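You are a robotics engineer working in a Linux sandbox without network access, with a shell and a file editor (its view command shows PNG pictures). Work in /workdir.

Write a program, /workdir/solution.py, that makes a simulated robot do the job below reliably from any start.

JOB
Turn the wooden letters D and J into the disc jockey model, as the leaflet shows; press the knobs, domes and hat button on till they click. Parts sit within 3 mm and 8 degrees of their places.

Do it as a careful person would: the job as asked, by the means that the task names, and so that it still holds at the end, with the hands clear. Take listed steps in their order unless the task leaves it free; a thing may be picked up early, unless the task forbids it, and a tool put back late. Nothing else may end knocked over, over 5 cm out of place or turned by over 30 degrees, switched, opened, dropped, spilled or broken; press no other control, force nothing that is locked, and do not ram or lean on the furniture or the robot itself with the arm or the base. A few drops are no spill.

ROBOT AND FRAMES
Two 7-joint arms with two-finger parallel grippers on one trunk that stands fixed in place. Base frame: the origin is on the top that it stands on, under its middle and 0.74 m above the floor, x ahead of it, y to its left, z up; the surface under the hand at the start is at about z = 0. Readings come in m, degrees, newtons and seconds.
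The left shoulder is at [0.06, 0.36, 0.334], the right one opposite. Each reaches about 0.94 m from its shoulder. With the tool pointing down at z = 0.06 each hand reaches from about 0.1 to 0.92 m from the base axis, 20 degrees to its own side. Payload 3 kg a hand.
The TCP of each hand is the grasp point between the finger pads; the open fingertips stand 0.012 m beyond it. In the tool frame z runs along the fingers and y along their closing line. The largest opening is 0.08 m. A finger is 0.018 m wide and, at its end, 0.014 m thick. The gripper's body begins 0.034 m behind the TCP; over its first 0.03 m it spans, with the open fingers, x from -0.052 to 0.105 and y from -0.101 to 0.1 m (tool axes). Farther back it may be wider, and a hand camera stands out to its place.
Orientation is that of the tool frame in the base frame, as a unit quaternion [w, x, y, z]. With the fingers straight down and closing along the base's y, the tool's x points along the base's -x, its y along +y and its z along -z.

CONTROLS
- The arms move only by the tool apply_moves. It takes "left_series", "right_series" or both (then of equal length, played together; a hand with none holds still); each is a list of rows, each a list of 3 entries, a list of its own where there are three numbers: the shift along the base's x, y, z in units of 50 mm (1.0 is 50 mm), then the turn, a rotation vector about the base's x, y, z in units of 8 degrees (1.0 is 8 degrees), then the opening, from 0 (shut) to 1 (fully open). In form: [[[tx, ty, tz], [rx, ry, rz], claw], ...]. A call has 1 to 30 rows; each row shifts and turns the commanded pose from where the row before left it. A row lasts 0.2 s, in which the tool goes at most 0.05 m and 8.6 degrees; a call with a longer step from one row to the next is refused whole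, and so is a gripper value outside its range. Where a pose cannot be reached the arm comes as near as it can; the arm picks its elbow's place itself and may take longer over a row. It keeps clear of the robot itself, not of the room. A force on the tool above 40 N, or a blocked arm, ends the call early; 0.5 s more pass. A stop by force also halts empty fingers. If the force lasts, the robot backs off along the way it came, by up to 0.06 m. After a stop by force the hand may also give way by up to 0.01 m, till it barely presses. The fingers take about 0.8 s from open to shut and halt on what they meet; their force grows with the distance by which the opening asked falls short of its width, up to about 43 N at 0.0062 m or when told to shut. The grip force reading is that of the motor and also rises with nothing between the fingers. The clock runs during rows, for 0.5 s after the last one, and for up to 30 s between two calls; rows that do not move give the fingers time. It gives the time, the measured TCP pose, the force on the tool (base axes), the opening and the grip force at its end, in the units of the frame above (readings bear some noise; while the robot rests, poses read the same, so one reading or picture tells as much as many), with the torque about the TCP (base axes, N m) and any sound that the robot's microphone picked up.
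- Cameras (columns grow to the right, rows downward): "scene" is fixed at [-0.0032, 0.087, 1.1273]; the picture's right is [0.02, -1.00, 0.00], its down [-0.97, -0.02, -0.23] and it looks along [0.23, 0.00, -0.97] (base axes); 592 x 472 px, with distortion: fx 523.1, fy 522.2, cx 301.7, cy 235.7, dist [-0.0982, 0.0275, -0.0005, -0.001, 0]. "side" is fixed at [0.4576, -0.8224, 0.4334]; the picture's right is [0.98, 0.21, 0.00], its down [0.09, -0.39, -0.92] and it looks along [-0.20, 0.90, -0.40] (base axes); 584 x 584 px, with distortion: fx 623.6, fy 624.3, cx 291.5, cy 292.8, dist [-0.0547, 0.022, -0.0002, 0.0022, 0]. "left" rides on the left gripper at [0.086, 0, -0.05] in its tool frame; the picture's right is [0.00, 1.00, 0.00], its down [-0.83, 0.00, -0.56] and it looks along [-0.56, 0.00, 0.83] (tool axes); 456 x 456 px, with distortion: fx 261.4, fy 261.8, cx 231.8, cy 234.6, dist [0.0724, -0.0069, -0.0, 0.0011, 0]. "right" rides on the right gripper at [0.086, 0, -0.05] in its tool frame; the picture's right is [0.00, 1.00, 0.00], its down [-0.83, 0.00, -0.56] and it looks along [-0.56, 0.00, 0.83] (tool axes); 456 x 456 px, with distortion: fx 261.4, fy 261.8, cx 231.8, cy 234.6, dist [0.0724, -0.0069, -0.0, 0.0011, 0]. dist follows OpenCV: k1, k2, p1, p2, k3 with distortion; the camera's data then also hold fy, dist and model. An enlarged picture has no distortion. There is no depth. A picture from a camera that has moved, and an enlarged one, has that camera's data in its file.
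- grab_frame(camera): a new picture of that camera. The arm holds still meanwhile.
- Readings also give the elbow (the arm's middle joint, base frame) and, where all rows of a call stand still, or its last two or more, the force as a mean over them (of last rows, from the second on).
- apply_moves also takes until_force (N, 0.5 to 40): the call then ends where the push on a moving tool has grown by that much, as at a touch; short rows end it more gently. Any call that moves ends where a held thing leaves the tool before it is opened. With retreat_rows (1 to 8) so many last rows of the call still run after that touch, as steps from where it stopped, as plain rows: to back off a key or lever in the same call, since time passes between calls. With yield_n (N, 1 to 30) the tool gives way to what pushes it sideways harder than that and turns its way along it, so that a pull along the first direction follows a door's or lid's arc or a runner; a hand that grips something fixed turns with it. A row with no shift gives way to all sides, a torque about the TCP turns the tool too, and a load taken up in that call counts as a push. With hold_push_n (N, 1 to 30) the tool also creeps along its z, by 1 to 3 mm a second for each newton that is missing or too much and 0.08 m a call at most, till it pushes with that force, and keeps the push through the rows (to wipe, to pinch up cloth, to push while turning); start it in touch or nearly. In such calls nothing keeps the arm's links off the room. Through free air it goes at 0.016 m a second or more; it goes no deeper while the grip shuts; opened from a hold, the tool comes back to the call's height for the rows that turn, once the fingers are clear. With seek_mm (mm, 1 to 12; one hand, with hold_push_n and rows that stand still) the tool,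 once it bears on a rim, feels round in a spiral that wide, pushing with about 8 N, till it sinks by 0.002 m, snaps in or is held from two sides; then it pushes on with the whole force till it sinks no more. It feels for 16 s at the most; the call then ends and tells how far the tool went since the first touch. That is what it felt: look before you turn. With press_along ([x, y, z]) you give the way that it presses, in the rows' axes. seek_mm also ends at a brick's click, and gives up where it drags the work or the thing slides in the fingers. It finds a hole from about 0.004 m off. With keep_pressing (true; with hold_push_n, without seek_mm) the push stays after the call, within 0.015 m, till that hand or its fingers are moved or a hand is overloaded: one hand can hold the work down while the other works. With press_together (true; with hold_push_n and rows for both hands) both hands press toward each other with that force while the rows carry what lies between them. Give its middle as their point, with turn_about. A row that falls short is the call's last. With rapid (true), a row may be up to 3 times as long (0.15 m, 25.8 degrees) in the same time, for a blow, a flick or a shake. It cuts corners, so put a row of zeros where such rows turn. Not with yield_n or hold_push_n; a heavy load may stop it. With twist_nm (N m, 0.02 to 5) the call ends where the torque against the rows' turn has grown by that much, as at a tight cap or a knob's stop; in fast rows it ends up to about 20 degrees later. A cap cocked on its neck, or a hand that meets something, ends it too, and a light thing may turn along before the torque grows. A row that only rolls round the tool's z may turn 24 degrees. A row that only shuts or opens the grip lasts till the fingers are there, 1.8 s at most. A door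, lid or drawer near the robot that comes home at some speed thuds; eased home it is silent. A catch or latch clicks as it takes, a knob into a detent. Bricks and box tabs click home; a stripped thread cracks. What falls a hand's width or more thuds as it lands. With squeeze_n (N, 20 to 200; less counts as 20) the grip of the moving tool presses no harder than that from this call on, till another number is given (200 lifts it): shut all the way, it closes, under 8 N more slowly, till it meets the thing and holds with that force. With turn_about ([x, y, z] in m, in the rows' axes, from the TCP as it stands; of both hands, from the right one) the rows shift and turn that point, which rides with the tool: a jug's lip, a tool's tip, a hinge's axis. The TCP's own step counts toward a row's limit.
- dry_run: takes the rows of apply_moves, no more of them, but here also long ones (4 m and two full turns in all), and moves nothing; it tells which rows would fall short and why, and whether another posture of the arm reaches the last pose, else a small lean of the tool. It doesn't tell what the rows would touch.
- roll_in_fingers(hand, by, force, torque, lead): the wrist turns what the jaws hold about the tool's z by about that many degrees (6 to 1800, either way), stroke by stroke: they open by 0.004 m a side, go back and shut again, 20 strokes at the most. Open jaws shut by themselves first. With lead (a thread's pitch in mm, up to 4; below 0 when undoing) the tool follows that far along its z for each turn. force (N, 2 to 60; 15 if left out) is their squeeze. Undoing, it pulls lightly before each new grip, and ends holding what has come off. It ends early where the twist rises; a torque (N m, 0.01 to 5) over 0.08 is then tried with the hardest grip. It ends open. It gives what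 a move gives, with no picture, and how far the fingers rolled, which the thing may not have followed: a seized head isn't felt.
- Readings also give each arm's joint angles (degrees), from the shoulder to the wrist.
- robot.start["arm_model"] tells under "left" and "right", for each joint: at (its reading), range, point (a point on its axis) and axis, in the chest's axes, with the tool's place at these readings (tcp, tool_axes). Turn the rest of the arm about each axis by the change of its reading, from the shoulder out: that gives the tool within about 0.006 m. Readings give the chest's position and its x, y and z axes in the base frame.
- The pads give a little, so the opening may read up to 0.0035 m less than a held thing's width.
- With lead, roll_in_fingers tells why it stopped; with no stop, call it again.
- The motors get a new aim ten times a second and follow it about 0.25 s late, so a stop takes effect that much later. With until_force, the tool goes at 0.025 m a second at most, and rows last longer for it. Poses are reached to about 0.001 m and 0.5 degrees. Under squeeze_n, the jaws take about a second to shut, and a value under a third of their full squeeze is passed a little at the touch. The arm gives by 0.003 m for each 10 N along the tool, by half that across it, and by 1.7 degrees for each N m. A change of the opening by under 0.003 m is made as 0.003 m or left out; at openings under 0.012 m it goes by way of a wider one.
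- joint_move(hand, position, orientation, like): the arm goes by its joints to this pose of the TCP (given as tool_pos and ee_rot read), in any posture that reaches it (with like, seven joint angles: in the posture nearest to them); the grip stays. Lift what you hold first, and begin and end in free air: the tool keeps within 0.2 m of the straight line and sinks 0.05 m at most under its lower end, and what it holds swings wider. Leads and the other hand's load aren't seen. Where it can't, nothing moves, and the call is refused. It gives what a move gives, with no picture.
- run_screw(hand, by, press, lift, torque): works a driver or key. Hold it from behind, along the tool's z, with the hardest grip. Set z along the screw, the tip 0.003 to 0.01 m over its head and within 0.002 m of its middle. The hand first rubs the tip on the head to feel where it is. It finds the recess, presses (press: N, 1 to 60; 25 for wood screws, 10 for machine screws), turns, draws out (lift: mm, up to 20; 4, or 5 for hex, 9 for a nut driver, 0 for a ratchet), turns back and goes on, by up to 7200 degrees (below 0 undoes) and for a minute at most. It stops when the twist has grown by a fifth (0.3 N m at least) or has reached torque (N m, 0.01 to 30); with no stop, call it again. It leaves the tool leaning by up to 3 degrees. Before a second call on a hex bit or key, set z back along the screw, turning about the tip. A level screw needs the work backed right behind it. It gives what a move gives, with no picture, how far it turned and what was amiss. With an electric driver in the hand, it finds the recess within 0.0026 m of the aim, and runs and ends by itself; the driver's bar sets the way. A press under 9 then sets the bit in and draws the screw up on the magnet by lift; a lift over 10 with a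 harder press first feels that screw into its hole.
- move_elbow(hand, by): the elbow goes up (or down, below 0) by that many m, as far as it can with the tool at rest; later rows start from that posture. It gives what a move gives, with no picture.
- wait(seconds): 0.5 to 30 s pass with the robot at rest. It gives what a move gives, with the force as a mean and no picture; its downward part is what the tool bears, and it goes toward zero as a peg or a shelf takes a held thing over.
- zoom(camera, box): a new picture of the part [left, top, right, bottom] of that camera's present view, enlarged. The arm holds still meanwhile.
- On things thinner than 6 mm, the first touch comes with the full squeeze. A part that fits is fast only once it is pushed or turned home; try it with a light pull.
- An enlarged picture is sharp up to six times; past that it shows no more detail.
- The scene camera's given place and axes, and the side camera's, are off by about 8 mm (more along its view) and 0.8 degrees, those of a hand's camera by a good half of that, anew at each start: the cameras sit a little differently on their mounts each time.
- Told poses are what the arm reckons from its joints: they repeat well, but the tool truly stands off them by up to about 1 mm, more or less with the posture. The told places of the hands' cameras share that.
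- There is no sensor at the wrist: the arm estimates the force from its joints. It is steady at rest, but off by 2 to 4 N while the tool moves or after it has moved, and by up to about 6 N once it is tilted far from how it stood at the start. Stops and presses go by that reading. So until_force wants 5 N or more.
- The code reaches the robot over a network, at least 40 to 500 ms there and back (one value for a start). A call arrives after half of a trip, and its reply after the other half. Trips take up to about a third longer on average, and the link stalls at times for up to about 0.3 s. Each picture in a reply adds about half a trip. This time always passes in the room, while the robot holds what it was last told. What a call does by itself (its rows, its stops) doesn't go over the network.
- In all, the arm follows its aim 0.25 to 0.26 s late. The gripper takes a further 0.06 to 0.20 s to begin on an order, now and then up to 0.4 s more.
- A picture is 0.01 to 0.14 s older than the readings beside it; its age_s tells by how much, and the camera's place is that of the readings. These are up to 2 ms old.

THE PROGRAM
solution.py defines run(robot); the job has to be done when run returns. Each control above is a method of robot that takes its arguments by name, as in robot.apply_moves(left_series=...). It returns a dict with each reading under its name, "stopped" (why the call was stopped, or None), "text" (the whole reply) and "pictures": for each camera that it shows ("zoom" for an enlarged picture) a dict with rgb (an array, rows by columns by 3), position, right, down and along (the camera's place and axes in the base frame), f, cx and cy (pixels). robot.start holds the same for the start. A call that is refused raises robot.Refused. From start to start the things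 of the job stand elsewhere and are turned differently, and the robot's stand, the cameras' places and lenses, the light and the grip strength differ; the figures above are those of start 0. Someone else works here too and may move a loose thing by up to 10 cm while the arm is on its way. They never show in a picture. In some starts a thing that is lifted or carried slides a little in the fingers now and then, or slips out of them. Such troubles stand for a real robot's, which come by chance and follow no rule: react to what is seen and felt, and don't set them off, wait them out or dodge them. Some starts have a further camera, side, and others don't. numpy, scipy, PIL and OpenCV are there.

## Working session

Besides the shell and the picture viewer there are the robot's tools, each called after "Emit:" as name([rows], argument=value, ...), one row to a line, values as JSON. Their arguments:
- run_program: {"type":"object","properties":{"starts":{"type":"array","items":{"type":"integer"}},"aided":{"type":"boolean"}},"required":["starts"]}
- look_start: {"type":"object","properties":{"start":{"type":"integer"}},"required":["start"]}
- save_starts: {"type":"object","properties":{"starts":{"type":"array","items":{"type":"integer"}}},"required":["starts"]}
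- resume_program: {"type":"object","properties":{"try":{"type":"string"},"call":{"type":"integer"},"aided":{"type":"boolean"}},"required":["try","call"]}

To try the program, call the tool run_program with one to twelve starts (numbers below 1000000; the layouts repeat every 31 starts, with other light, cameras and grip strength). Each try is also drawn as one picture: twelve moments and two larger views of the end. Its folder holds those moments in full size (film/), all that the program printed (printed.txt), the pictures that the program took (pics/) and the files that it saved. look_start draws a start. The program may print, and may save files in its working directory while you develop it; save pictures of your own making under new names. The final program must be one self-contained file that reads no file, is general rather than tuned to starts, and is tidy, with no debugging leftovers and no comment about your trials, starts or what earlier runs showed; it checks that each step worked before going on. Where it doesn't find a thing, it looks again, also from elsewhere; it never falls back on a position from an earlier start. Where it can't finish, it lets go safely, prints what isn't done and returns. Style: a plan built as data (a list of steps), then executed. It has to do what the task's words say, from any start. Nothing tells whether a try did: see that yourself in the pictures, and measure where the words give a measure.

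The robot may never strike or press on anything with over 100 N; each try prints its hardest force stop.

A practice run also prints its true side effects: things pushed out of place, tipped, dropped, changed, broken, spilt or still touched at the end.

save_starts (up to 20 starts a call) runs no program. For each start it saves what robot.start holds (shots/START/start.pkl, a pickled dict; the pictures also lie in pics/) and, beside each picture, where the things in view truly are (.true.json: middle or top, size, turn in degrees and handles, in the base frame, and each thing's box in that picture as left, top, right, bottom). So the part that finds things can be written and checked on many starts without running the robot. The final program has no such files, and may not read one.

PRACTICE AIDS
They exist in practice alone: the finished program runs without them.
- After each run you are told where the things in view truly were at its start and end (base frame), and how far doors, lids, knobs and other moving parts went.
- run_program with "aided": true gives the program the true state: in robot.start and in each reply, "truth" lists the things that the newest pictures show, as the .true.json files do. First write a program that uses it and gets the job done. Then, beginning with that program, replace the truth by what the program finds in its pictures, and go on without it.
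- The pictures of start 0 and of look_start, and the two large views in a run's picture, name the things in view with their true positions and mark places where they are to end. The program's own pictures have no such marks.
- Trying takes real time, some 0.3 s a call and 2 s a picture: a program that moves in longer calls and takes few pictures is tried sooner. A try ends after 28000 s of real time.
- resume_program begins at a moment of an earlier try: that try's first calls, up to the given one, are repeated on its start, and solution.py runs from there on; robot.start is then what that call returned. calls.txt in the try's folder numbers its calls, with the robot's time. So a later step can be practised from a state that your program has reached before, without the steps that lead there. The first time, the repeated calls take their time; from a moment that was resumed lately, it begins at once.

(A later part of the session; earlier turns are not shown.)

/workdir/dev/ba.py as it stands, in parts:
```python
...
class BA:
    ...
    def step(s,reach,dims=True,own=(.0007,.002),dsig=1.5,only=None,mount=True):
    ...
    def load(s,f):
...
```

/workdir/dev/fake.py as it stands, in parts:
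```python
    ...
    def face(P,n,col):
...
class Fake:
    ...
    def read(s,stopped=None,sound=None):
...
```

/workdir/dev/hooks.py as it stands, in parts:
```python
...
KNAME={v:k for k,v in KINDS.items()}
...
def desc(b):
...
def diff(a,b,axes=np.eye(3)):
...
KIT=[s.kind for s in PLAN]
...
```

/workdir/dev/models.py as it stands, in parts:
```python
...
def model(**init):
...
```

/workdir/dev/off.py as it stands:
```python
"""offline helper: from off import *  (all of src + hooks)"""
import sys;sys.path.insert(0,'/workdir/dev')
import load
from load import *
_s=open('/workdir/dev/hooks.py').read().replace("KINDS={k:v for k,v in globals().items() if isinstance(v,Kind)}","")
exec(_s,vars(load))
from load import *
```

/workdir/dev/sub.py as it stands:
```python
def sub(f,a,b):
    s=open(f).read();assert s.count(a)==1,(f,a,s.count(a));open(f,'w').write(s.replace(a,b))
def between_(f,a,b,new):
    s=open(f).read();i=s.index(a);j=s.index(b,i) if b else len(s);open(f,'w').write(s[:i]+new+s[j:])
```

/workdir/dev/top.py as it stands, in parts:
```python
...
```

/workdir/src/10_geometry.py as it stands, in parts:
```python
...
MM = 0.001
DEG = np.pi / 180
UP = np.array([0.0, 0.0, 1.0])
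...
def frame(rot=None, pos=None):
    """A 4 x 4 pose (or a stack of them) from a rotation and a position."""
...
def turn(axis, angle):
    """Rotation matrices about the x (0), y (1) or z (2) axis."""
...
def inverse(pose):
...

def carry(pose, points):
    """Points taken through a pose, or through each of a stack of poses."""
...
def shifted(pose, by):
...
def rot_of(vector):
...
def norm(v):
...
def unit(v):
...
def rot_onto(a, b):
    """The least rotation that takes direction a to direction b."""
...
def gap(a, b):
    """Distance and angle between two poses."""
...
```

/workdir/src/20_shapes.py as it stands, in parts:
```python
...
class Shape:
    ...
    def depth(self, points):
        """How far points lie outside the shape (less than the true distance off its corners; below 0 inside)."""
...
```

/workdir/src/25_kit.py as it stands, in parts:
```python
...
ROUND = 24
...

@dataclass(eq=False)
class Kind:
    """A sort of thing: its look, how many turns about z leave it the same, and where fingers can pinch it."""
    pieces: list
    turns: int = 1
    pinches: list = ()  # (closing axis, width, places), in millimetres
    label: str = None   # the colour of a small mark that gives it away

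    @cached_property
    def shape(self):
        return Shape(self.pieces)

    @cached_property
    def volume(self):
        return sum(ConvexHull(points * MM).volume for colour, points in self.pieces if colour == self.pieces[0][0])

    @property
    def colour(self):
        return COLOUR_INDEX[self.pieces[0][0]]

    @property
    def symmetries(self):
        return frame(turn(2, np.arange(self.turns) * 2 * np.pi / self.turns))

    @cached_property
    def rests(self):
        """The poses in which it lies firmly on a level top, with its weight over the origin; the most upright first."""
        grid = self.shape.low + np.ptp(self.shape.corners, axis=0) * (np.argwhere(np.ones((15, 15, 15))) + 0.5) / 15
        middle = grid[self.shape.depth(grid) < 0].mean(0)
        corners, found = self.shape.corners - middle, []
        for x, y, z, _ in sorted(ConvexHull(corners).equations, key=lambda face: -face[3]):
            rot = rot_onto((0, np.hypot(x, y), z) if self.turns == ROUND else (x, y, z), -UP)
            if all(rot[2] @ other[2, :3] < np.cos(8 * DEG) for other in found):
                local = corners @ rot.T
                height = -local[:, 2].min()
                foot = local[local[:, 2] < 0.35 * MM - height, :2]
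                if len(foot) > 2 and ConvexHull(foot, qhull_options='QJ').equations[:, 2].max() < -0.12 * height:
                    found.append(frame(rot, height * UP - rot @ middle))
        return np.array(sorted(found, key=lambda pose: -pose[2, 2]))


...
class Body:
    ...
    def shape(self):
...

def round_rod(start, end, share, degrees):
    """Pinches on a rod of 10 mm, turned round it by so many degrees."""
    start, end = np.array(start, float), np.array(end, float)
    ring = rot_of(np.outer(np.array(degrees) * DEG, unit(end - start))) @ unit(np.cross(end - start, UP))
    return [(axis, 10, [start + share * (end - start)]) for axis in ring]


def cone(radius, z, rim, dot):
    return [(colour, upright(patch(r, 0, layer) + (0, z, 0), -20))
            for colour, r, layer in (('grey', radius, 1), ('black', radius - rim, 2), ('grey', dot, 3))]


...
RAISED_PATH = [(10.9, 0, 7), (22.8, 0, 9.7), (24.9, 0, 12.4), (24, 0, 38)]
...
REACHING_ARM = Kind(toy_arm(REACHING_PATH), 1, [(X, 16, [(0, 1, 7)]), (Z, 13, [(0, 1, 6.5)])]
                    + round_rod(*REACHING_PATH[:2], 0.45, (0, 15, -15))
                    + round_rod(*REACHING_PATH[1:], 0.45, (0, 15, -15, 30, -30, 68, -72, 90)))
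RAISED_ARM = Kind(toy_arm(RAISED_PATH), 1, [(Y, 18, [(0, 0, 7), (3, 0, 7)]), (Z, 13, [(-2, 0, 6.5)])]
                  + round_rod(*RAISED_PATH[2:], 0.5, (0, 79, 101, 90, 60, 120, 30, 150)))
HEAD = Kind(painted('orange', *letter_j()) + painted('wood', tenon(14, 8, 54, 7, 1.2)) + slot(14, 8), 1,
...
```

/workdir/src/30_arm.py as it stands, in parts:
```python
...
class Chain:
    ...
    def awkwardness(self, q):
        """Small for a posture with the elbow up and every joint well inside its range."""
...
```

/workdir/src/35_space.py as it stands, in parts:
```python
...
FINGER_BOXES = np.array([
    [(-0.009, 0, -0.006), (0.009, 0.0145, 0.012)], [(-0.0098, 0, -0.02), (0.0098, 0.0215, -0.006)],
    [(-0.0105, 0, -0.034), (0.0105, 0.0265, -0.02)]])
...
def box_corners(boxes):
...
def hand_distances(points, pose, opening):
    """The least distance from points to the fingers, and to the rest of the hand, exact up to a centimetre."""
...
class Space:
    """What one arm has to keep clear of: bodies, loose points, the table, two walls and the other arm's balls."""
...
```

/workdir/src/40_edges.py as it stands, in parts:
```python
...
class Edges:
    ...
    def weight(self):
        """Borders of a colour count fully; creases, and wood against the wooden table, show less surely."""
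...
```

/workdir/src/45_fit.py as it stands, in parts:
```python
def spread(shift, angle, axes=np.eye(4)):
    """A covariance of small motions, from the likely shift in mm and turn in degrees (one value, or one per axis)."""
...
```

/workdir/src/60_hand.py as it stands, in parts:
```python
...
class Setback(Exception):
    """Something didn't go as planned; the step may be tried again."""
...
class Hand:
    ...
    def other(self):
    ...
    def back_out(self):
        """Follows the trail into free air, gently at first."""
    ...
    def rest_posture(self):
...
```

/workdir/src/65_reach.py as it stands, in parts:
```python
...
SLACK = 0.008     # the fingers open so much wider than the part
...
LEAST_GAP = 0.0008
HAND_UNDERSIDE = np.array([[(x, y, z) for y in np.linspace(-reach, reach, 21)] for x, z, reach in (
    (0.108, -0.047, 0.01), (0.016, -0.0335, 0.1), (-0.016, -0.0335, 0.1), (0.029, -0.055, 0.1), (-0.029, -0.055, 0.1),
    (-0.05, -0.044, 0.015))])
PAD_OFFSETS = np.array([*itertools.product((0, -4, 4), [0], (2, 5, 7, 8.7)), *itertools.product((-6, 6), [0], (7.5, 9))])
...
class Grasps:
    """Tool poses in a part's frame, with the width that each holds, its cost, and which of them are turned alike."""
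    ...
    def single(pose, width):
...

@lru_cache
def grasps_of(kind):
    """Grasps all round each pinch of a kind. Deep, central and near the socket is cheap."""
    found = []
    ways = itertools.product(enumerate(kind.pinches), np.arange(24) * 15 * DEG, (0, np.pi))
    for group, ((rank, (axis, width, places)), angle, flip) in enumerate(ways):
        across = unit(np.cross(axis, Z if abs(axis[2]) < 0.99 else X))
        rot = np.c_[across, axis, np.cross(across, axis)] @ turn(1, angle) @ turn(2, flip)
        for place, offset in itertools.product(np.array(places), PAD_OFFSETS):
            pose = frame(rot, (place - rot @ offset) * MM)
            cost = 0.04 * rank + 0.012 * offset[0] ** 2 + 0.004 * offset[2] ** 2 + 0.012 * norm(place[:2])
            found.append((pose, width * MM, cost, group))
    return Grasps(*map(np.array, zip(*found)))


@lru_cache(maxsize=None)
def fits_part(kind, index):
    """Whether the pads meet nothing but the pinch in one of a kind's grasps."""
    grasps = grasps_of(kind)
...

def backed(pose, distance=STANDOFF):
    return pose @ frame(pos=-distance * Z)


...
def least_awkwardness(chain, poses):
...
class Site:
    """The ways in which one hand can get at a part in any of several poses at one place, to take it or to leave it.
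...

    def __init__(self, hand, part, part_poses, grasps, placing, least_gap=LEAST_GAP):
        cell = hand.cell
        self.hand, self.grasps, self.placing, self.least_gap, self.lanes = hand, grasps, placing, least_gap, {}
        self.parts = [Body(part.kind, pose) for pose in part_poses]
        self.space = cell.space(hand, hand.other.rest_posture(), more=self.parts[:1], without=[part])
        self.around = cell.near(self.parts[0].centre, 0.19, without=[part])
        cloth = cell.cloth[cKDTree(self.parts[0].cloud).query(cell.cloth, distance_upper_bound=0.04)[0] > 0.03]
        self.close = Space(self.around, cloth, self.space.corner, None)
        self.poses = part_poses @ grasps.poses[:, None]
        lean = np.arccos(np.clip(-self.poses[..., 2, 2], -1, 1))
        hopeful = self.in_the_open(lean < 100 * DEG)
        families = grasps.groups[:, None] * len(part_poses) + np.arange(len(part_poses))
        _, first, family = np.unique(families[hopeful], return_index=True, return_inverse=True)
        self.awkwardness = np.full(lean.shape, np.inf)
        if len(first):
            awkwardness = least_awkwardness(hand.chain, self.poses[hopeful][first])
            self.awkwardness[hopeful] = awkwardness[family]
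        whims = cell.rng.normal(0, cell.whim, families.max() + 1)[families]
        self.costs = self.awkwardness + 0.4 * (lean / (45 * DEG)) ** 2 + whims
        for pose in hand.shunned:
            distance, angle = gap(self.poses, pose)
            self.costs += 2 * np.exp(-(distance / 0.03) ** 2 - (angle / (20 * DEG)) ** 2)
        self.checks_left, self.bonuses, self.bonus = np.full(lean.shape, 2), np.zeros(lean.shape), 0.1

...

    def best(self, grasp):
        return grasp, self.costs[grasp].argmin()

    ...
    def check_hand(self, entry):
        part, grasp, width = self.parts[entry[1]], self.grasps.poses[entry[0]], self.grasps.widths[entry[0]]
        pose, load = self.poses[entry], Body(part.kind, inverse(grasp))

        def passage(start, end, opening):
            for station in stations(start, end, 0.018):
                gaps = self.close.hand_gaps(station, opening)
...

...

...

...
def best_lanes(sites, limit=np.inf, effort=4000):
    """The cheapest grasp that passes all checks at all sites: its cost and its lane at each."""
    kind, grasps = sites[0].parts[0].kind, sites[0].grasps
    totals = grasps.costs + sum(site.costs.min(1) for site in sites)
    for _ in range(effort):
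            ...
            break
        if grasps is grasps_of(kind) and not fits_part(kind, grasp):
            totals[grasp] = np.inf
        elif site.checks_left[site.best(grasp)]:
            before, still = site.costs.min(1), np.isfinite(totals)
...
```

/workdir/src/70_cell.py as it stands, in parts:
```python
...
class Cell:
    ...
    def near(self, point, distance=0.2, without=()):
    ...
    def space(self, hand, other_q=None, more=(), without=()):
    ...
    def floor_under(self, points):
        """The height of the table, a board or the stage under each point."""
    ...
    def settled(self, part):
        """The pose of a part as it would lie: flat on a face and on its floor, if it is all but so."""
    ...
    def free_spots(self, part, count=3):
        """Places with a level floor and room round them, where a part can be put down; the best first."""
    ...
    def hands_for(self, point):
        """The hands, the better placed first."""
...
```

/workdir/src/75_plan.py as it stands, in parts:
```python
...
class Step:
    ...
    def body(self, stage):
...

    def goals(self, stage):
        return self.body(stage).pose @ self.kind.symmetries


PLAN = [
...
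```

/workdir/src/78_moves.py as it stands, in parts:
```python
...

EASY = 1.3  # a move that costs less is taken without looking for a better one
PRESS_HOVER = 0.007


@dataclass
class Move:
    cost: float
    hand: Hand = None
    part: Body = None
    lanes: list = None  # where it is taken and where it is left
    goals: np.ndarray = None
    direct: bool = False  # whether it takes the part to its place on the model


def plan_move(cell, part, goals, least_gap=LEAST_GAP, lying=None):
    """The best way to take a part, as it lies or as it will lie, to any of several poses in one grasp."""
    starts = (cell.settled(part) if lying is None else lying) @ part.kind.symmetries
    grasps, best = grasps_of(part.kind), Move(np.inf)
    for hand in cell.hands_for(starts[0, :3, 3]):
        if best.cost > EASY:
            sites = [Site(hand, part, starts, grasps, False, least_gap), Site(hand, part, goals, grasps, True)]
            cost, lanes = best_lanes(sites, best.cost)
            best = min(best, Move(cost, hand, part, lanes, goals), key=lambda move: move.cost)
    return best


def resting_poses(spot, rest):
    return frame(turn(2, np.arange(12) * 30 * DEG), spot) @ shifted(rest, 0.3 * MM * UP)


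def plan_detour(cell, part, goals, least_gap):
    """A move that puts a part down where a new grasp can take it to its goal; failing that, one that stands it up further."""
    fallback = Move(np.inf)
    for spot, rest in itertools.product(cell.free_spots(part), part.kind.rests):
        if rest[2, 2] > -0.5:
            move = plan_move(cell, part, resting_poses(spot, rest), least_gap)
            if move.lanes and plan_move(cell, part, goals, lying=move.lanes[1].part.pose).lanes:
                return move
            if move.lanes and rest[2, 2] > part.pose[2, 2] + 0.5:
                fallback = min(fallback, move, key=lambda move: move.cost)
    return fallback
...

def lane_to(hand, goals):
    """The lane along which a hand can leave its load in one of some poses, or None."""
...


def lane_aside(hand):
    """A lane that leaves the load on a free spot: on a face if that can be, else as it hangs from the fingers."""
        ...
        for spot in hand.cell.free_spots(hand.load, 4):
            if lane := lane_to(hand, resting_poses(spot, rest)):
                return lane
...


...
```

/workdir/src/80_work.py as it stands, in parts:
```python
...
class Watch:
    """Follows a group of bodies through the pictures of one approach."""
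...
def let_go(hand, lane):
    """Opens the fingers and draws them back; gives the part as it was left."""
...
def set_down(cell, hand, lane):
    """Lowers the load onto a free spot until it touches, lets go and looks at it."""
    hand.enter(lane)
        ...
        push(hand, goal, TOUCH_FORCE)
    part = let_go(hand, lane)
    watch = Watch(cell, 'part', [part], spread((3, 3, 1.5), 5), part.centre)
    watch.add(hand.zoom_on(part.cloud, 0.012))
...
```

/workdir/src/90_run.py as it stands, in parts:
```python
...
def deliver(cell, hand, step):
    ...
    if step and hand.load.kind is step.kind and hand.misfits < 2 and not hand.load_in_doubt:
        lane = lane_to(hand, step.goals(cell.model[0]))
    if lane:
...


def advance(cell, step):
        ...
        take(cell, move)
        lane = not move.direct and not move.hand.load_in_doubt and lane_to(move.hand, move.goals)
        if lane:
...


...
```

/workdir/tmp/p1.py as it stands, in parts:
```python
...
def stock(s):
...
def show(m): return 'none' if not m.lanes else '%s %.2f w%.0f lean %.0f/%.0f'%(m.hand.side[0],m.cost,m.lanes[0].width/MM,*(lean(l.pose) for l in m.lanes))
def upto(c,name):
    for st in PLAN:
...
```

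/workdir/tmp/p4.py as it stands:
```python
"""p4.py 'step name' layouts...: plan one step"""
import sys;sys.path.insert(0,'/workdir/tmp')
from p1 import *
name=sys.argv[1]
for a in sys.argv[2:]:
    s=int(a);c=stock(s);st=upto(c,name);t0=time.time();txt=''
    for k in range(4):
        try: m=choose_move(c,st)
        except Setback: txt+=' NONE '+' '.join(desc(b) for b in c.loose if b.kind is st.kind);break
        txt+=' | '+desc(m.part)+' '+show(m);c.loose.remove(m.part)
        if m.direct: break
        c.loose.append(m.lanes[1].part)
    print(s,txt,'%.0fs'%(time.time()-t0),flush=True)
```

```bash
cd /workdir && cat > /tmp/ed.py <<'EOF'
from sub import *
between_('src/25_kit.py','def round_rod','def cone','''def round_rod(start, end, shares, degrees):
    """Pinches on a rod of 10 mm, at shares of its length and turned round it by so many degrees."""
    way = np.subtract(end, start)
    ring = rot_of(np.outer(np.array(degrees) * DEG, unit(way))) @ unit(np.cross(way, UP))
    return [(axis, 10, start + np.outer(shares, way)) for axis in ring]


''')
sub('src/25_kit.py','''+ round_rod(*RAISED_PATH[2:], 0.5, (0, 79, 101, 90, 60, 120, 30, 150)))''','''+ round_rod(*RAISED_PATH[2:], (0.5, 0.63), (0, 79, 101, 90, 60, 120, 30, 150)))''')
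sub('src/25_kit.py','''REACHING_PATH[:2], 0.45,''','''REACHING_PATH[:2], [0.45],''')
sub('src/25_kit.py','''REACHING_PATH[1:], 0.45,''','''REACHING_PATH[1:], [0.45],''')
EOF
PYTHONPATH=dev python /tmp/ed.py;export OMP_NUM_THREADS=1;  python tmp/p5.py; (python tmp/p4.py 'raised arm' 0 1 2 4 5 6 7 8 9 11 > /tmp/o1 &  python tmp/p4.py 'raised arm' 12 13 15 16 17 18 20 21 26 28 > /tmp/o2; wait); cat /tmp/o1 /tmp/o2
```

```text
[[-0.906 -0.176 -0.384  0.457]
 [-0.377 -0.073  0.923 -0.027]
 [-0.191  0.982  0.     0.01 ]
 [ 0.     0.     0.     1.   ]]
6375 4 45 45 [-4.   0.   8.7] tip -0.2 hand 8.0 False [[0.0, 10.0], [0.3, 10.0]]
6380 4 45 45 [-6.   0.   7.5] tip 0.4 hand 8.5 False [[-0.9, 10.0], [-1.1, 10.0]]
6381 4 45 45 [-6.  0.  9.] tip 1.4 hand 9.6 False [[-0.7, 10.0], [-0.7, 10.0]]
6391 4 45 45 [-4.   0.   8.7] tip -0.2 hand 8.0 True [[-0.4, 10.0], [3.2, 10.0]]
6396 4 45 45 [-6.   0.   7.5] tip 0.4 hand 8.5 False [[0.0, 10.0], [1.0, 10.0]]
6397 4 45 45 [-6.  0.  9.] tip 1.5 hand 9.6 True [[0.0, 10.0], [2.1, 10.0]]
6439 4 30 60 [-4.   0.   8.7] tip 0.3 hand 26.4 False [[-0.8, 10.0], [-0.9, 10.0]]
6444 4 30 60 [-6.   0.   7.5] tip 0.3 hand 26.4 False [[-2.4, 10.0], [-2.4, 10.0]]
6445 4 30 60 [-6.  0.  9.] tip 1.6 hand 27.7 False [[-1.9, 10.0], [-2.0, 10.0]]
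6455 4 30 60 [-4.   0.   8.7] tip 0.4 hand 26.4 True [[-0.0, 10.0], [1.9, 10.0]]
6460 4 30 60 [-6.   0.   7.5] tip 0.3 hand 26.4 False [[-0.2, 10.0], [-0.2, 10.0]]
6461 4 30 60 [-6.  0.  9.] tip 1.6 hand 27.7 False [[0.0, 10.0], [0.5, 10.0]]
0  NONE RAISED_(486,-145,8.6)y-124^90 11s
1  NONE RAISED_(221,-44,8.6)y-174^90 11s
2  | RAISED_(118,-96,7.9)y-75^90 l 1.24 w13 lean 4/4 | RAISED_(380,447,14.6)y-169^90 l 2.99 w10 lean 45/45 12s
4  | RAISED_(76,-152,7.7)y-173^89 l 3.64 w13 lean 49/49 | RAISED_(286,284,14.6)y131^90 l 4.60 w10 lean 45/45 8s
5  | RAISED_(503,-256,8.3)y-93^90 r 1.14 w10 lean 0/0 | RAISED_(384,-74,14.6)y-41^90 r 3.81 w10 lean 45/45 5s
6  | RAISED_(528,-254,7.9)y-158^89 l 2.24 w13 lean 4/4 | RAISED_(380,487,8.6)y-169^90 l 4.18 w10 lean 0/90 8s
7  NONE RAISED_(572,-312,8.3)y164^89 10s
8  NONE RAISED_(87,115,8.4)y-82^89 14s
9  | RAISED_(182,-59,7.7)y-131^90 l 1.43 w10 lean 0/0 | RAISED_(260,73,14.6)y11^90 l 2.87 w10 lean 45/45 5s
11  NONE RAISED_(408,-186,8.6)y19^90 10s
12  NONE RAISED_(520,-207,8.8)y-172^90 16s
13  | RAISED_(333,-46,7.9)y-130^89 l 3.74 w10 lean 0/90 1s
15  | RAISED_(241,141,8.7)y102^89 l 1.48 w13 lean 19/19 | RAISED_(333,-80,14.6)y-79^90 l 3.24 w10 lean 45/45 5s
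16  NONE RAISED_(380,-351,8.2)y161^90 10s
17  NONE RAISED_(367,96,8.3)y-30^90 15s
18  | RAISED_(438,-10,7.9)y-158^89 l 0.99 w13 lean 4/4 | RAISED_(373,483,14.6)y-109^90 l 5.00 w10 lean 45/45 8s
20  NONE RAISED_(621,-206,8.8)y114^90 11s
21  | RAISED_(477,-321,8.1)y-18^90 r 2.73 w13 lean 11/11 | RAISED_(264,326,14.6)y-41^90 l 4.70 w10 lean 45/45 12s
26  | RAISED_(472,-204,8.9)y-89^90 l 3.60 w10 lean 30/60 7s
28  | RAISED_(350,-19,7.1)y127^90 l 1.48 w13 lean 34/34 | RAISED_(303,427,14.6)y161^90 l 3.24 w10 lean 45/45 9s
```

```bash
cd /workdir && cat > /tmp/ed.py <<'EOF'
from sub import *
between_('src/25_kit.py','''    @cached_property
    def rests''','''

@dataclass(eq=False)
class Body''','''    @cached_property
    def middle(self):
        """The centre of its weight."""
        grid = self.shape.low + np.ptp(self.shape.corners, axis=0) * (np.argwhere(np.ones((15, 15, 15))) + 0.5) / 15
        return grid[self.shape.depth(grid) < 0].mean(0)

    def standing(self, rot):
        """The pose in which it touches a level top when turned so, with its weight over the origin."""
        corners = (self.shape.corners - self.middle) @ rot.T
        return frame(rot, -corners[:, 2].min() * UP - rot @ self.middle)

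    @cached_property
    def rests(self):
        """The poses in which it lies firmly on a level top; the most upright first."""
        found = []
        for x, y, z, _ in sorted(ConvexHull(self.shape.corners - self.middle).equations, key=lambda face: -face[3]):
            rot = rot_onto((0, np.hypot(x, y), z) if self.turns == ROUND else (x, y, z), -UP)
            if all(rot[2] @ other[2, :3] < np.cos(8 * DEG) for other in found):
                pose = self.standing(rot)
                corners, height = carry(pose, self.shape.corners), carry(pose, self.middle)[2]
                foot = corners[corners[:, 2] < 0.35 * MM, :2]
                if len(foot) > 2 and ConvexHull(foot, qhull_options='QJ').equations[:, 2].max() < -0.12 * height:
                    found.append(pose)
        return np.array(sorted(found, key=lambda pose: -pose[2, 2]))

    def tipped(self, rest):
        """Poses tipped a little out of a rest, from which it drops back into it."""
        for axis in (X, -X, Y, -Y):
            poses = [self.standing(rot_of(axis * angle * DEG) @ rest[:3, :3]) for angle in (15, 22, 25)]
            if np.all(np.diff(carry(np.array(poses), self.middle)[:, 2]) > 0):
                yield poses[0]
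''')
f='src/65_reach.py'
between_(f,'''@lru_cache
def grasps_of''','def backed','''@lru_cache
def grasps_of(kind):
    """Grasps all round each pinch of a kind in which the pads meet nothing else. Deep, central and near the socket is cheap."""
    found, cloud = [], kind.shape.cloud.astype(np.float32)
    ways = itertools.product(enumerate(kind.pinches), np.arange(24) * 15 * DEG, (0, np.pi))
    for group, ((rank, (axis, width, places)), angle, flip) in enumerate(ways):
        across = unit(np.cross(axis, Z if abs(axis[2]) < 0.99 else X))
        rot = np.c_[across, axis, np.cross(across, axis)] @ turn(1, angle) @ turn(2, flip)
        for place, offset in itertools.product(np.array(places), PAD_OFFSETS):
            pose = frame(rot, (place - rot @ offset) * MM)
            fingers, hand = hand_distances(cloud, pose, width * MM + SLACK)
            if fingers > 1.5 * MM and hand > 2 * MM and hand_distances(cloud, pose, width * MM)[0] > -0.9 * MM:
                cost = 0.04 * rank + 0.012 * offset[0] ** 2 + 0.004 * offset[2] ** 2 + 0.012 * norm(place[:2])
                found.append((pose, width * MM, cost, group))
    return Grasps(*map(np.array, zip(*found)))


''')
between_(f,'''    def __init__(self, hand, part, part_poses, grasps''','    def best(self, grasp)','''    def __init__(self, hand, part, part_poses, grasps, placing, least_gap=LEAST_GAP, given_costs=0):
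        cell = hand.cell
        self.hand, self.grasps, self.placing, self.least_gap, self.lanes = hand, grasps, placing, least_gap, {}
        self.parts = [Body(part.kind, pose) for pose in part_poses]
        self.space = cell.space(hand, hand.other.rest_posture(), more=self.parts[:1], without=[part])
        self.around = cell.near(self.parts[0].centre, 0.19, without=[part])
        cloth = cell.cloth[cKDTree(self.parts[0].cloud).query(cell.cloth, distance_upper_bound=0.04)[0] > 0.03]
        self.close = Space(self.around, cloth, self.space.corner, None)
        leans = np.arccos(np.clip(-grasps.poses[:, :3, 2] @ part_poses[:, 2, :3].T, -1, 1))
        costs = given_costs + 0.4 * (leans / (45 * DEG)) ** 2
        rows, columns = np.nonzero(np.isfinite(costs) & (leans < 100 * DEG))
        poses = part_poses[columns] @ grasps.poses[rows]
        hopeful = self.in_the_open(poses, grasps.widths[rows] + SLACK)
        entries, poses = (rows[hopeful], columns[hopeful]), poses[hopeful]
        _, first, family = np.unique(grasps.groups[entries[0]] * len(part_poses) + entries[1],
                                     return_index=True, return_inverse=True)
        self.awkwardness = np.full(costs.shape, np.inf)
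        self.awkwardness[entries] = least_awkwardness(hand.chain, poses[first])[family]
        self.costs = costs + self.awkwardness
        self.costs[entries] += cell.rng.normal(0, cell.whim, len(first))[family]
        for pose in hand.shunned:
            distance, angle = gap(poses, pose)
            self.costs[entries] += 2 * np.exp(-(distance / 0.03) ** 2 - (angle / (20 * DEG)) ** 2)
        self.checks_left, self.bonuses, self.bonus = np.full(costs.shape, 2), np.zeros(costs.shape), 0.1

    @property
    def barred(self):
        """A column that is infinite for the grasps that are of no use here, and zero for the others."""
        return np.where(np.isfinite(self.costs).any(1, keepdims=True), 0, np.inf)

    def in_the_open(self, poses, openings):
        """A quick sieve: the indices of the poses in which the fingers are above their floor and the hand above all else."""
        origin, tops, kept = self.parts[0].centre - 0.3, np.zeros((150, 150)), np.arange(len(poses))

        def cells(points):
            return tuple(np.moveaxis(np.clip((points - origin)[..., :2] / 0.004, 0, 149).astype(int), -1, 0))

        np.maximum.at(tops, cells(self.close.points), self.close.points[:, 2])
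        for corner, side in itertools.product(box_corners(FINGER_BOXES[:1])[1::2], (1, -1)):
            tips = carry(poses[kept], corner * [1, side, 1]) + poses[kept, :3, 1] * side * openings[kept, None] / 2
            kept = kept[tips[:, 2] - self.hand.cell.floor_under(tips) > self.least_gap]
        for points in HAND_UNDERSIDE:
            points = carry(poses[kept], points)
            kept = kept[np.all(points[..., 2] > tops[cells(points)] + self.least_gap + 2 * MM, -1)]
        return kept

''')
sub(f,'pose, load = self.poses[entry], Body','pose, load = part.pose @ grasp, Body')
sub(f,'''    kind, grasps = sites[0].parts[0].kind, sites[0].grasps
    totals = grasps.costs + sum''','''    totals = sites[0].grasps.costs + sum''')
sub(f,'''        if grasps is grasps_of(kind) and not fits_part(kind, grasp):
            totals[grasp] = np.inf
        elif site.checks_left''','''        if site.checks_left''')
f='src/78_moves.py'
between_(f,'EASY = ','def lane_to','''EASY = 1.3        # a move that costs less is taken without looking for a better one
STOP_COST = 2.0   # of putting a part down and taking it again
TIP_COST = 0.7    # of letting it drop the last bit into its rest
YAWS = frame(turn(2, np.arange(12) * 30 * DEG))
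PRESS_HOVER = 0.007


@dataclass
class Target:
    """Poses at one place, any of which will do for a part, each with the cost of what remains from there."""
    poses: np.ndarray
    costs: np.ndarray
    final: bool = False


@dataclass
class Move:
    cost: float = np.inf
    hand: Hand = None
    part: Body = None
    lanes: list = None  # where it is taken and where it is left
    target: Target = None


def cheapest(moves):
    return min(moves, key=lambda move: move.cost, default=Move())


def sites_of_move(hand, part, starts, target, least_gap=LEAST_GAP):
    grasps = grasps_of(part.kind)
    taking = Site(hand, part, starts, grasps, False, least_gap)
    return [taking, Site(hand, part, target.poses, grasps, True, LEAST_GAP, taking.barred + target.costs)]


def plan_move(cell, part, target, least_gap, limit):
    """The best way to take a part to a target in one grasp, if it costs less than a limit."""
    best = Move()
    for hand in cell.hands_for(part.centre):
        if best.cost > target.costs.min() + EASY:
            sites = sites_of_move(hand, part, cell.settled(part) @ part.kind.symmetries, target, least_gap)
            cost, lanes = best_lanes(sites, min(best.cost, limit))
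            best = cheapest([best, Move(cost, hand, part, lanes, target)])
    return best


def resting_poses(spot, rest):
    return shifted(YAWS @ rest, spot + 0.3 * MM * UP)


def stopover(cell, part, spot, rest, target):
    """A rest on a spot as a target, in those turns from which one more grasp leads to the next target; or None."""
    costs = np.full(len(YAWS), np.inf)
    for hand in cell.hands_for(spot):
        sites = sites_of_move(hand, part, resting_poses(spot, rest), target)
        while (found := best_lanes(sites, costs.min() + 1.5, 600))[1]:
            index = sites[0].parts.index(found[1][0].part)
            costs[index], sites[0].costs[:, index] = min(costs[index], found[0]), np.inf
    usable, releases = np.isfinite(costs), [rest, *part.kind.tipped(rest)]
    if usable.any():
        return Target(np.concatenate([resting_poses(spot, release)[usable] for release in releases]),
                      np.concatenate([costs[usable] + STOP_COST + TIP_COST * (release is not rest) for release in releases]))


def plan_way(cell, part, goal, least_gap):
    """The first move of the cheapest way to a goal, with up to two stops on the table."""
    best, targets = plan_move(cell, part, goal, least_gap, np.inf), [goal]
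    for _ in range(2):
        stops = []
        for target, spot, rest in itertools.product(targets, cell.free_spots(part), part.kind.rests):
            if rest[2, 2] > -0.5 and best.cost > target.costs.min() + STOP_COST + 2 * EASY:
                if stop := stopover(cell, part, spot, rest, target):
                    stops.append(stop)
                    best = cheapest([best, plan_move(cell, part, stop, least_gap, best.cost)])
        targets = sorted(stops, key=lambda stop: stop.costs.min())[:2]
    return best


def final_target(cell, step):
    poses = step.body(cell.model[0]).pose @ step.kind.symmetries
    return Target(poses, np.zeros(len(poses)), final=True)


def choose_move(cell, step):
    """The move that brings a step on."""
    parts, goal = [part for part in cell.loose if part.kind is step.kind], final_target(cell, step)
    move = cheapest(plan_move(cell, part, goal, LEAST_GAP, STOP_COST + 2 * EASY) for part in parts)
    for least_gap in (LEAST_GAP, -1.5 * MM):
        move = move if move.lanes else cheapest(plan_way(cell, part, goal, least_gap) for part in parts)
    if not move.lanes:
        cell.attempts[step] += 10  #D
        raise Setback('there is no way to take the part')
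    return move


''')
between_(f,'def lane_to','def lane_aside','''def lane_to(hand, target):
    """The lane along which a hand can leave its load at a target, or None."""
    grasp = Grasps.single(inverse(hand.load.pose), hand.load_width)
    for least_gap in (LEAST_GAP, -1 * MM):
        lanes = best_lanes([Site(hand, hand.load, target.poses, grasp, True, least_gap, target.costs)])[1]
        if lanes:
            return lanes[0]


''')
sub(f,'lane_to(hand, resting_poses(spot, rest))','lane_to(hand, Target(resting_poses(spot, rest), np.zeros(len(YAWS))))')
sub('src/75_plan.py','''
    def goals(self, stage):
        return self.body(stage).pose @ self.kind.symmetries
''','')
sub('src/90_run.py','lane_to(hand, step.goals(cell.model[0]))','lane_to(hand, final_target(cell, step))')
sub('src/90_run.py','lane = not move.direct and not move.hand.load_in_doubt and lane_to(move.hand, move.goals)','lane = not move.target.final and not move.hand.load_in_doubt and lane_to(move.hand, move.target)')
between_('src/80_work.py','''    part = let_go(hand, lane)
    watch = Watch(cell, 'part', [part], spread((3, 3, 1.5), 5)''',None,'''    cell.doubts.append(let_go(hand, lane).centre * [1, 1, 0])
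    hand.back_out()
''')
sub('src/80_work.py','until it touches, lets go and looks at it.','until it touches and lets go; it is then to be found anew.')
for f in ('tmp/p1.py','tmp/p4.py'):
    s=open(f).read().replace('m.direct','m.target.final').replace('c.loose.append(m.lanes[1].part)','c.loose.append(toppled(m.lanes[1].part))')
    s=s.replace('def upto','''def toppled(b):
    ups=b.kind.rests[:,2,:3]@b.pose[:3,:3].T;up=ups[ups[:,2].argmax()];c=carry(b.pose,b.kind.middle);fl=CELL[0].floor_under(c[None])[0]
    return Body(b.kind,shifted(b.kind.standing(rot_onto(up,UP)@b.pose[:3,:3]),[c[0],c[1],fl]))
def upto''')
    open(f,'w').write(s)
EOF
PYTHONPATH=dev python /tmp/ed.py;export OMP_NUM_THREADS=1; python -c "
import sys,time;sys.path.insert(0,'dev')
from off import *
for k in dict.fromkeys(KIT): t=time.time();print(KNAME[k],len(grasps_of(k).costs),'%.1f'%(time.time()-t),[len(list(k.tipped(r))) for r in k.rests],end='; ')"
(timeout 550 python tmp/p4.py 'raised arm' 0 1 2 4 5 6 7 8 9 11 > /tmp/o1 2>&1 & timeout 550  python tmp/p4.py 'raised arm' 12 13 15 16 17 18 20 21 26 28 > /tmp/o2 2>&1; wait); cat /tmp/o1 /tmp/o2
```

```text
LEG 2076 0.7 [4, 2]; DESK 2100 0.9 [4, 2, 2, 4]; RECORD 1518 0.6 [4, 0, 4]; MIXER 2244 0.9 [4, 4, 4, 2, 2, 3, 3]; KNOB 1536 0.3 [4, 2, 4]; TROUSERS 6630 2.4 [4, 4, 4, 4, 4]; SHIRT 3846 1.5 [4, 4, 4]; REACHING_ARM 4005 2.0 [4, 4, 4, 4]; RAISED_ARM 8016 3.2 [4, 4, 4, 4]; HEAD 4094 2.0 [2, 4, 4, 4, 2, 0]; HAT 2502 1.0 [4, 4, 4, 4, 4]; HEADPHONES 2228 1.6 [4, 4, 2, 2, 0]; BUTTON 768 0.2 [4, 2, 4]; SPEAKER 3316 1.4 [4, 4, 4, 4, 4, 2, 2, 3, 3]; DOME 768 0.3 [4, 2, 4]; 0  NONE RAISED_(486,-145,8.6)y-124^90 223s
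1  NONE RAISED_(221,-44,8.6)y-174^90 152s
2  | RAISED_(118,-96,7.9)y-75^90 l 6.19 w13 lean 4/4 | RAISED_(380,447,14.3)y-169^90 l 2.99 w10 lean 45/45 26s
4  | RAISED_(76,-152,7.7)y-173^89 l 9.96 w13 lean 49/34 | RAISED_(426,284,14.3)y131^90 l 4.04 w10 lean 45/45 115s
5  | RAISED_(503,-256,8.3)y-93^90 r 6.90 w10 lean 0/0 | RAISED_(384,-74,14.3)y-41^90 r 3.81 w10 lean 45/45 31s
12  | RAISED_(520,-207,8.8)y-172^90 r 6.93 w10 lean 0/0 | RAISED_(537,-367,8.3)y-19^90 r 3.08 w10 lean 45/45 36s
13  | RAISED_(333,-46,7.9)y-130^89 l 3.74 w10 lean 0/90 1s
15  | RAISED_(241,141,8.7)y102^89 l 6.24 w13 lean 19/19 | RAISED_(560,-207,8.3)y11^90 r 3.02 w10 lean 45/45 25s
16  NONE RAISED_(380,-351,8.2)y161^90 250s
17  | RAISED_(367,96,8.3)y-30^90 l 9.53 w13 lean 4/4 | RAISED_(357,-33,14.3)y19^90 r 6.38 w10 lean 45/29 | RAISED_(360,-39,26.2)y90^16 r 0.98 w10 lean 15/2 100s
18  | RAISED_(438,-10,7.9)y-158^89 l 6.80 w13 lean 19/26 | RAISED_(263,487,14.3)y161^90 l 2.83 w10 lean 45/45 36s
```

```bash
cd /workdir && cat > tmp/p5.py <<'EOF'
import sys;sys.path.insert(0,'/workdir/tmp')
from p1 import *
import cProfile,pstats
c=stock(int(sys.argv[1]));st=upto(c,'raised arm');part=[b for b in c.loose if b.kind is st.kind][0];grasps_of(st.kind)
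goal=final_target(c,st);print(desc(c.model[0]))
pr=cProfile.Profile();pr.enable()
stops=[]
for spot in c.free_spots(part):
  for i,rest in enumerate(part.kind.rests[:3]):
    t=time.time();s=stopover(c,part,spot,rest,goal);print(spot,i,s and s.costs[:4].round(1),s and len(s.costs),'%.1f'%(time.time()-t))
    if s: stops.append(s)
s0=stops[0]
for spot in c.free_spots(part):
    t=time.time();s=stopover(c,part,spot,part.kind.rests[2],s0);print(spot,s and s.costs[:4].round(1),'%.1f'%(time.time()-t))
pr.disable();pstats.Stats(pr).sort_stats('cumtime').print_stats(22)
EOF
export OMP_NUM_THREADS=1; python tmp/p5.py 0 | cut -c1-150 | grep -v '^$'
```

```text
STAGE(222,81,13.5)y-26
[ 0.38 -0.04  0.  ] 0 [3.4 3.3 3.  3. ] 60 7.4
[ 0.38 -0.04  0.  ] 1 [6.1 6.8 6.8 6.8] 5 0.6
[ 0.38 -0.04  0.  ] 2 [6.6 6.2 6.2 6.4] 35 3.2
[0.38 0.18 0.  ] 0 [3.3 3.3 3.  3.3] 60 9.5
[0.38 0.18 0.  ] 1 None None 0.2
[0.38 0.18 0.  ] 2 [6.7 6.2 6.5 6.2] 45 4.0
[0.24  0.3   0.006] 0 [3.7 3.7 4.4 4.6] 60 25.3
[0.24  0.3   0.006] 1 [6.1 5.6 5.6 5.6] 25 1.0
[0.24  0.3   0.006] 2 [6.1 5.5 5.3 5.7] 25 3.6
[ 0.38 -0.04  0.  ] [8.6 9.3 9.3 9.3] 0.5
[0.38 0.18 0.  ] None 0.3
[0.24  0.3   0.006] [8.8 8.5 8.4 8.4] 1.6
         19667830 function calls (19667744 primitive calls) in 57.901 seconds
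   Ordered by: cumulative time
   List reduced from 337 to 22 due to restriction <22>
   ncalls  tottime  percall  cumtime  percall filename:lineno(function)
       12    0.008    0.001   57.224    4.769 /workdir/dev/../src/78_moves.py:56(stopover)
      140    0.207    0.001   51.966    0.371 /workdir/dev/../src/65_reach.py:227(best_lanes)
     3245    0.056    0.000   49.146    0.015 /workdir/dev/../src/65_reach.py:171(refine)
     2722    0.143    0.000   36.667    0.013 /workdir/dev/../src/65_reach.py:180(check_hand)
    27478    0.064    0.000   34.131    0.001 /workdir/dev/../src/65_reach.py:191(costs)
    33249    0.151    0.000   22.043    0.001 /workdir/dev/../src/65_reach.py:184(passage)
    24756    0.912    0.000   17.965    0.001 /workdir/dev/../src/35_space.py:95(hand_gaps)
      523    0.018    0.000   12.417    0.024 /workdir/dev/../src/65_reach.py:219(check_arm)
      523    0.021    0.000   12.396    0.024 /workdir/dev/../src/65_reach.py:77(lane_postures)
    38969    6.278    0.000   11.849    0.000 /workdir/dev/../src/35_space.py:46(hand_distances)
      313    0.071    0.000   10.643    0.034 /workdir/dev/../src/65_reach.py:62(follow_ways)
     3801    9.339    0.002   10.609    0.003 /workdir/dev/../src/35_space.py:88(clear_above)
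     2491    4.989    0.002    6.783    0.003 /workdir/dev/../src/35_space.py:70(arm_gaps)
       24    0.003    0.000    5.240    0.218 /workdir/dev/../src/78_moves.py:35(sites_of_move)
       48    0.390    0.008    5.232    0.109 /workdir/dev/../src/65_reach.py:122(__init__)
     1920    0.526    0.000    5.208    0.003 /workdir/dev/../src/30_arm.py:110(follow)
   677515    4.932    0.000    4.932    0.000 {method 'reduce' of 'numpy.ufunc' objects}
   482959    0.260    0.000    4.326    0.000 {method 'min' of 'numpy.ndarray' objects}
    79482    1.848    0.000    4.114    0.000 /workdir/dev/../src/10_geometry.py:110(box_distance)
       48    0.537    0.011    3.678    0.077 /workdir/dev/../src/65_reach.py:152(in_the_open)
   223575    2.700    0.000    3.105    0.000 /workdir/dev/../src/10_geometry.py:49(carry)
```

```bash
cd /workdir && cat tmp/t2.py; OMP_NUM_THREADS=1 python tmp/t2.py 0:RAISED_ARM 1:RAISED_ARM 16:RAISED_ARM 8:RECORD
```

```text
import sys;sys.path.insert(0,'dev');sys.path.insert(0,'tmp')
from top import *
import p1
ims=[]
for a in sys.argv[1:]:
    s,k=a.split(':');c=p1.stock(int(s));d=undump(sorted(glob.glob(f'runs/*_start{s}/stock.pkl'))[-1]);b=[b for b in c.loose if p1.KNAME[b.kind]==k][0]
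    ims+=[topview(c,b.centre,size=480),ortho_view(d['views'],b.centre,size=480)]
mont(ims,'tmp/a.png',4)
```

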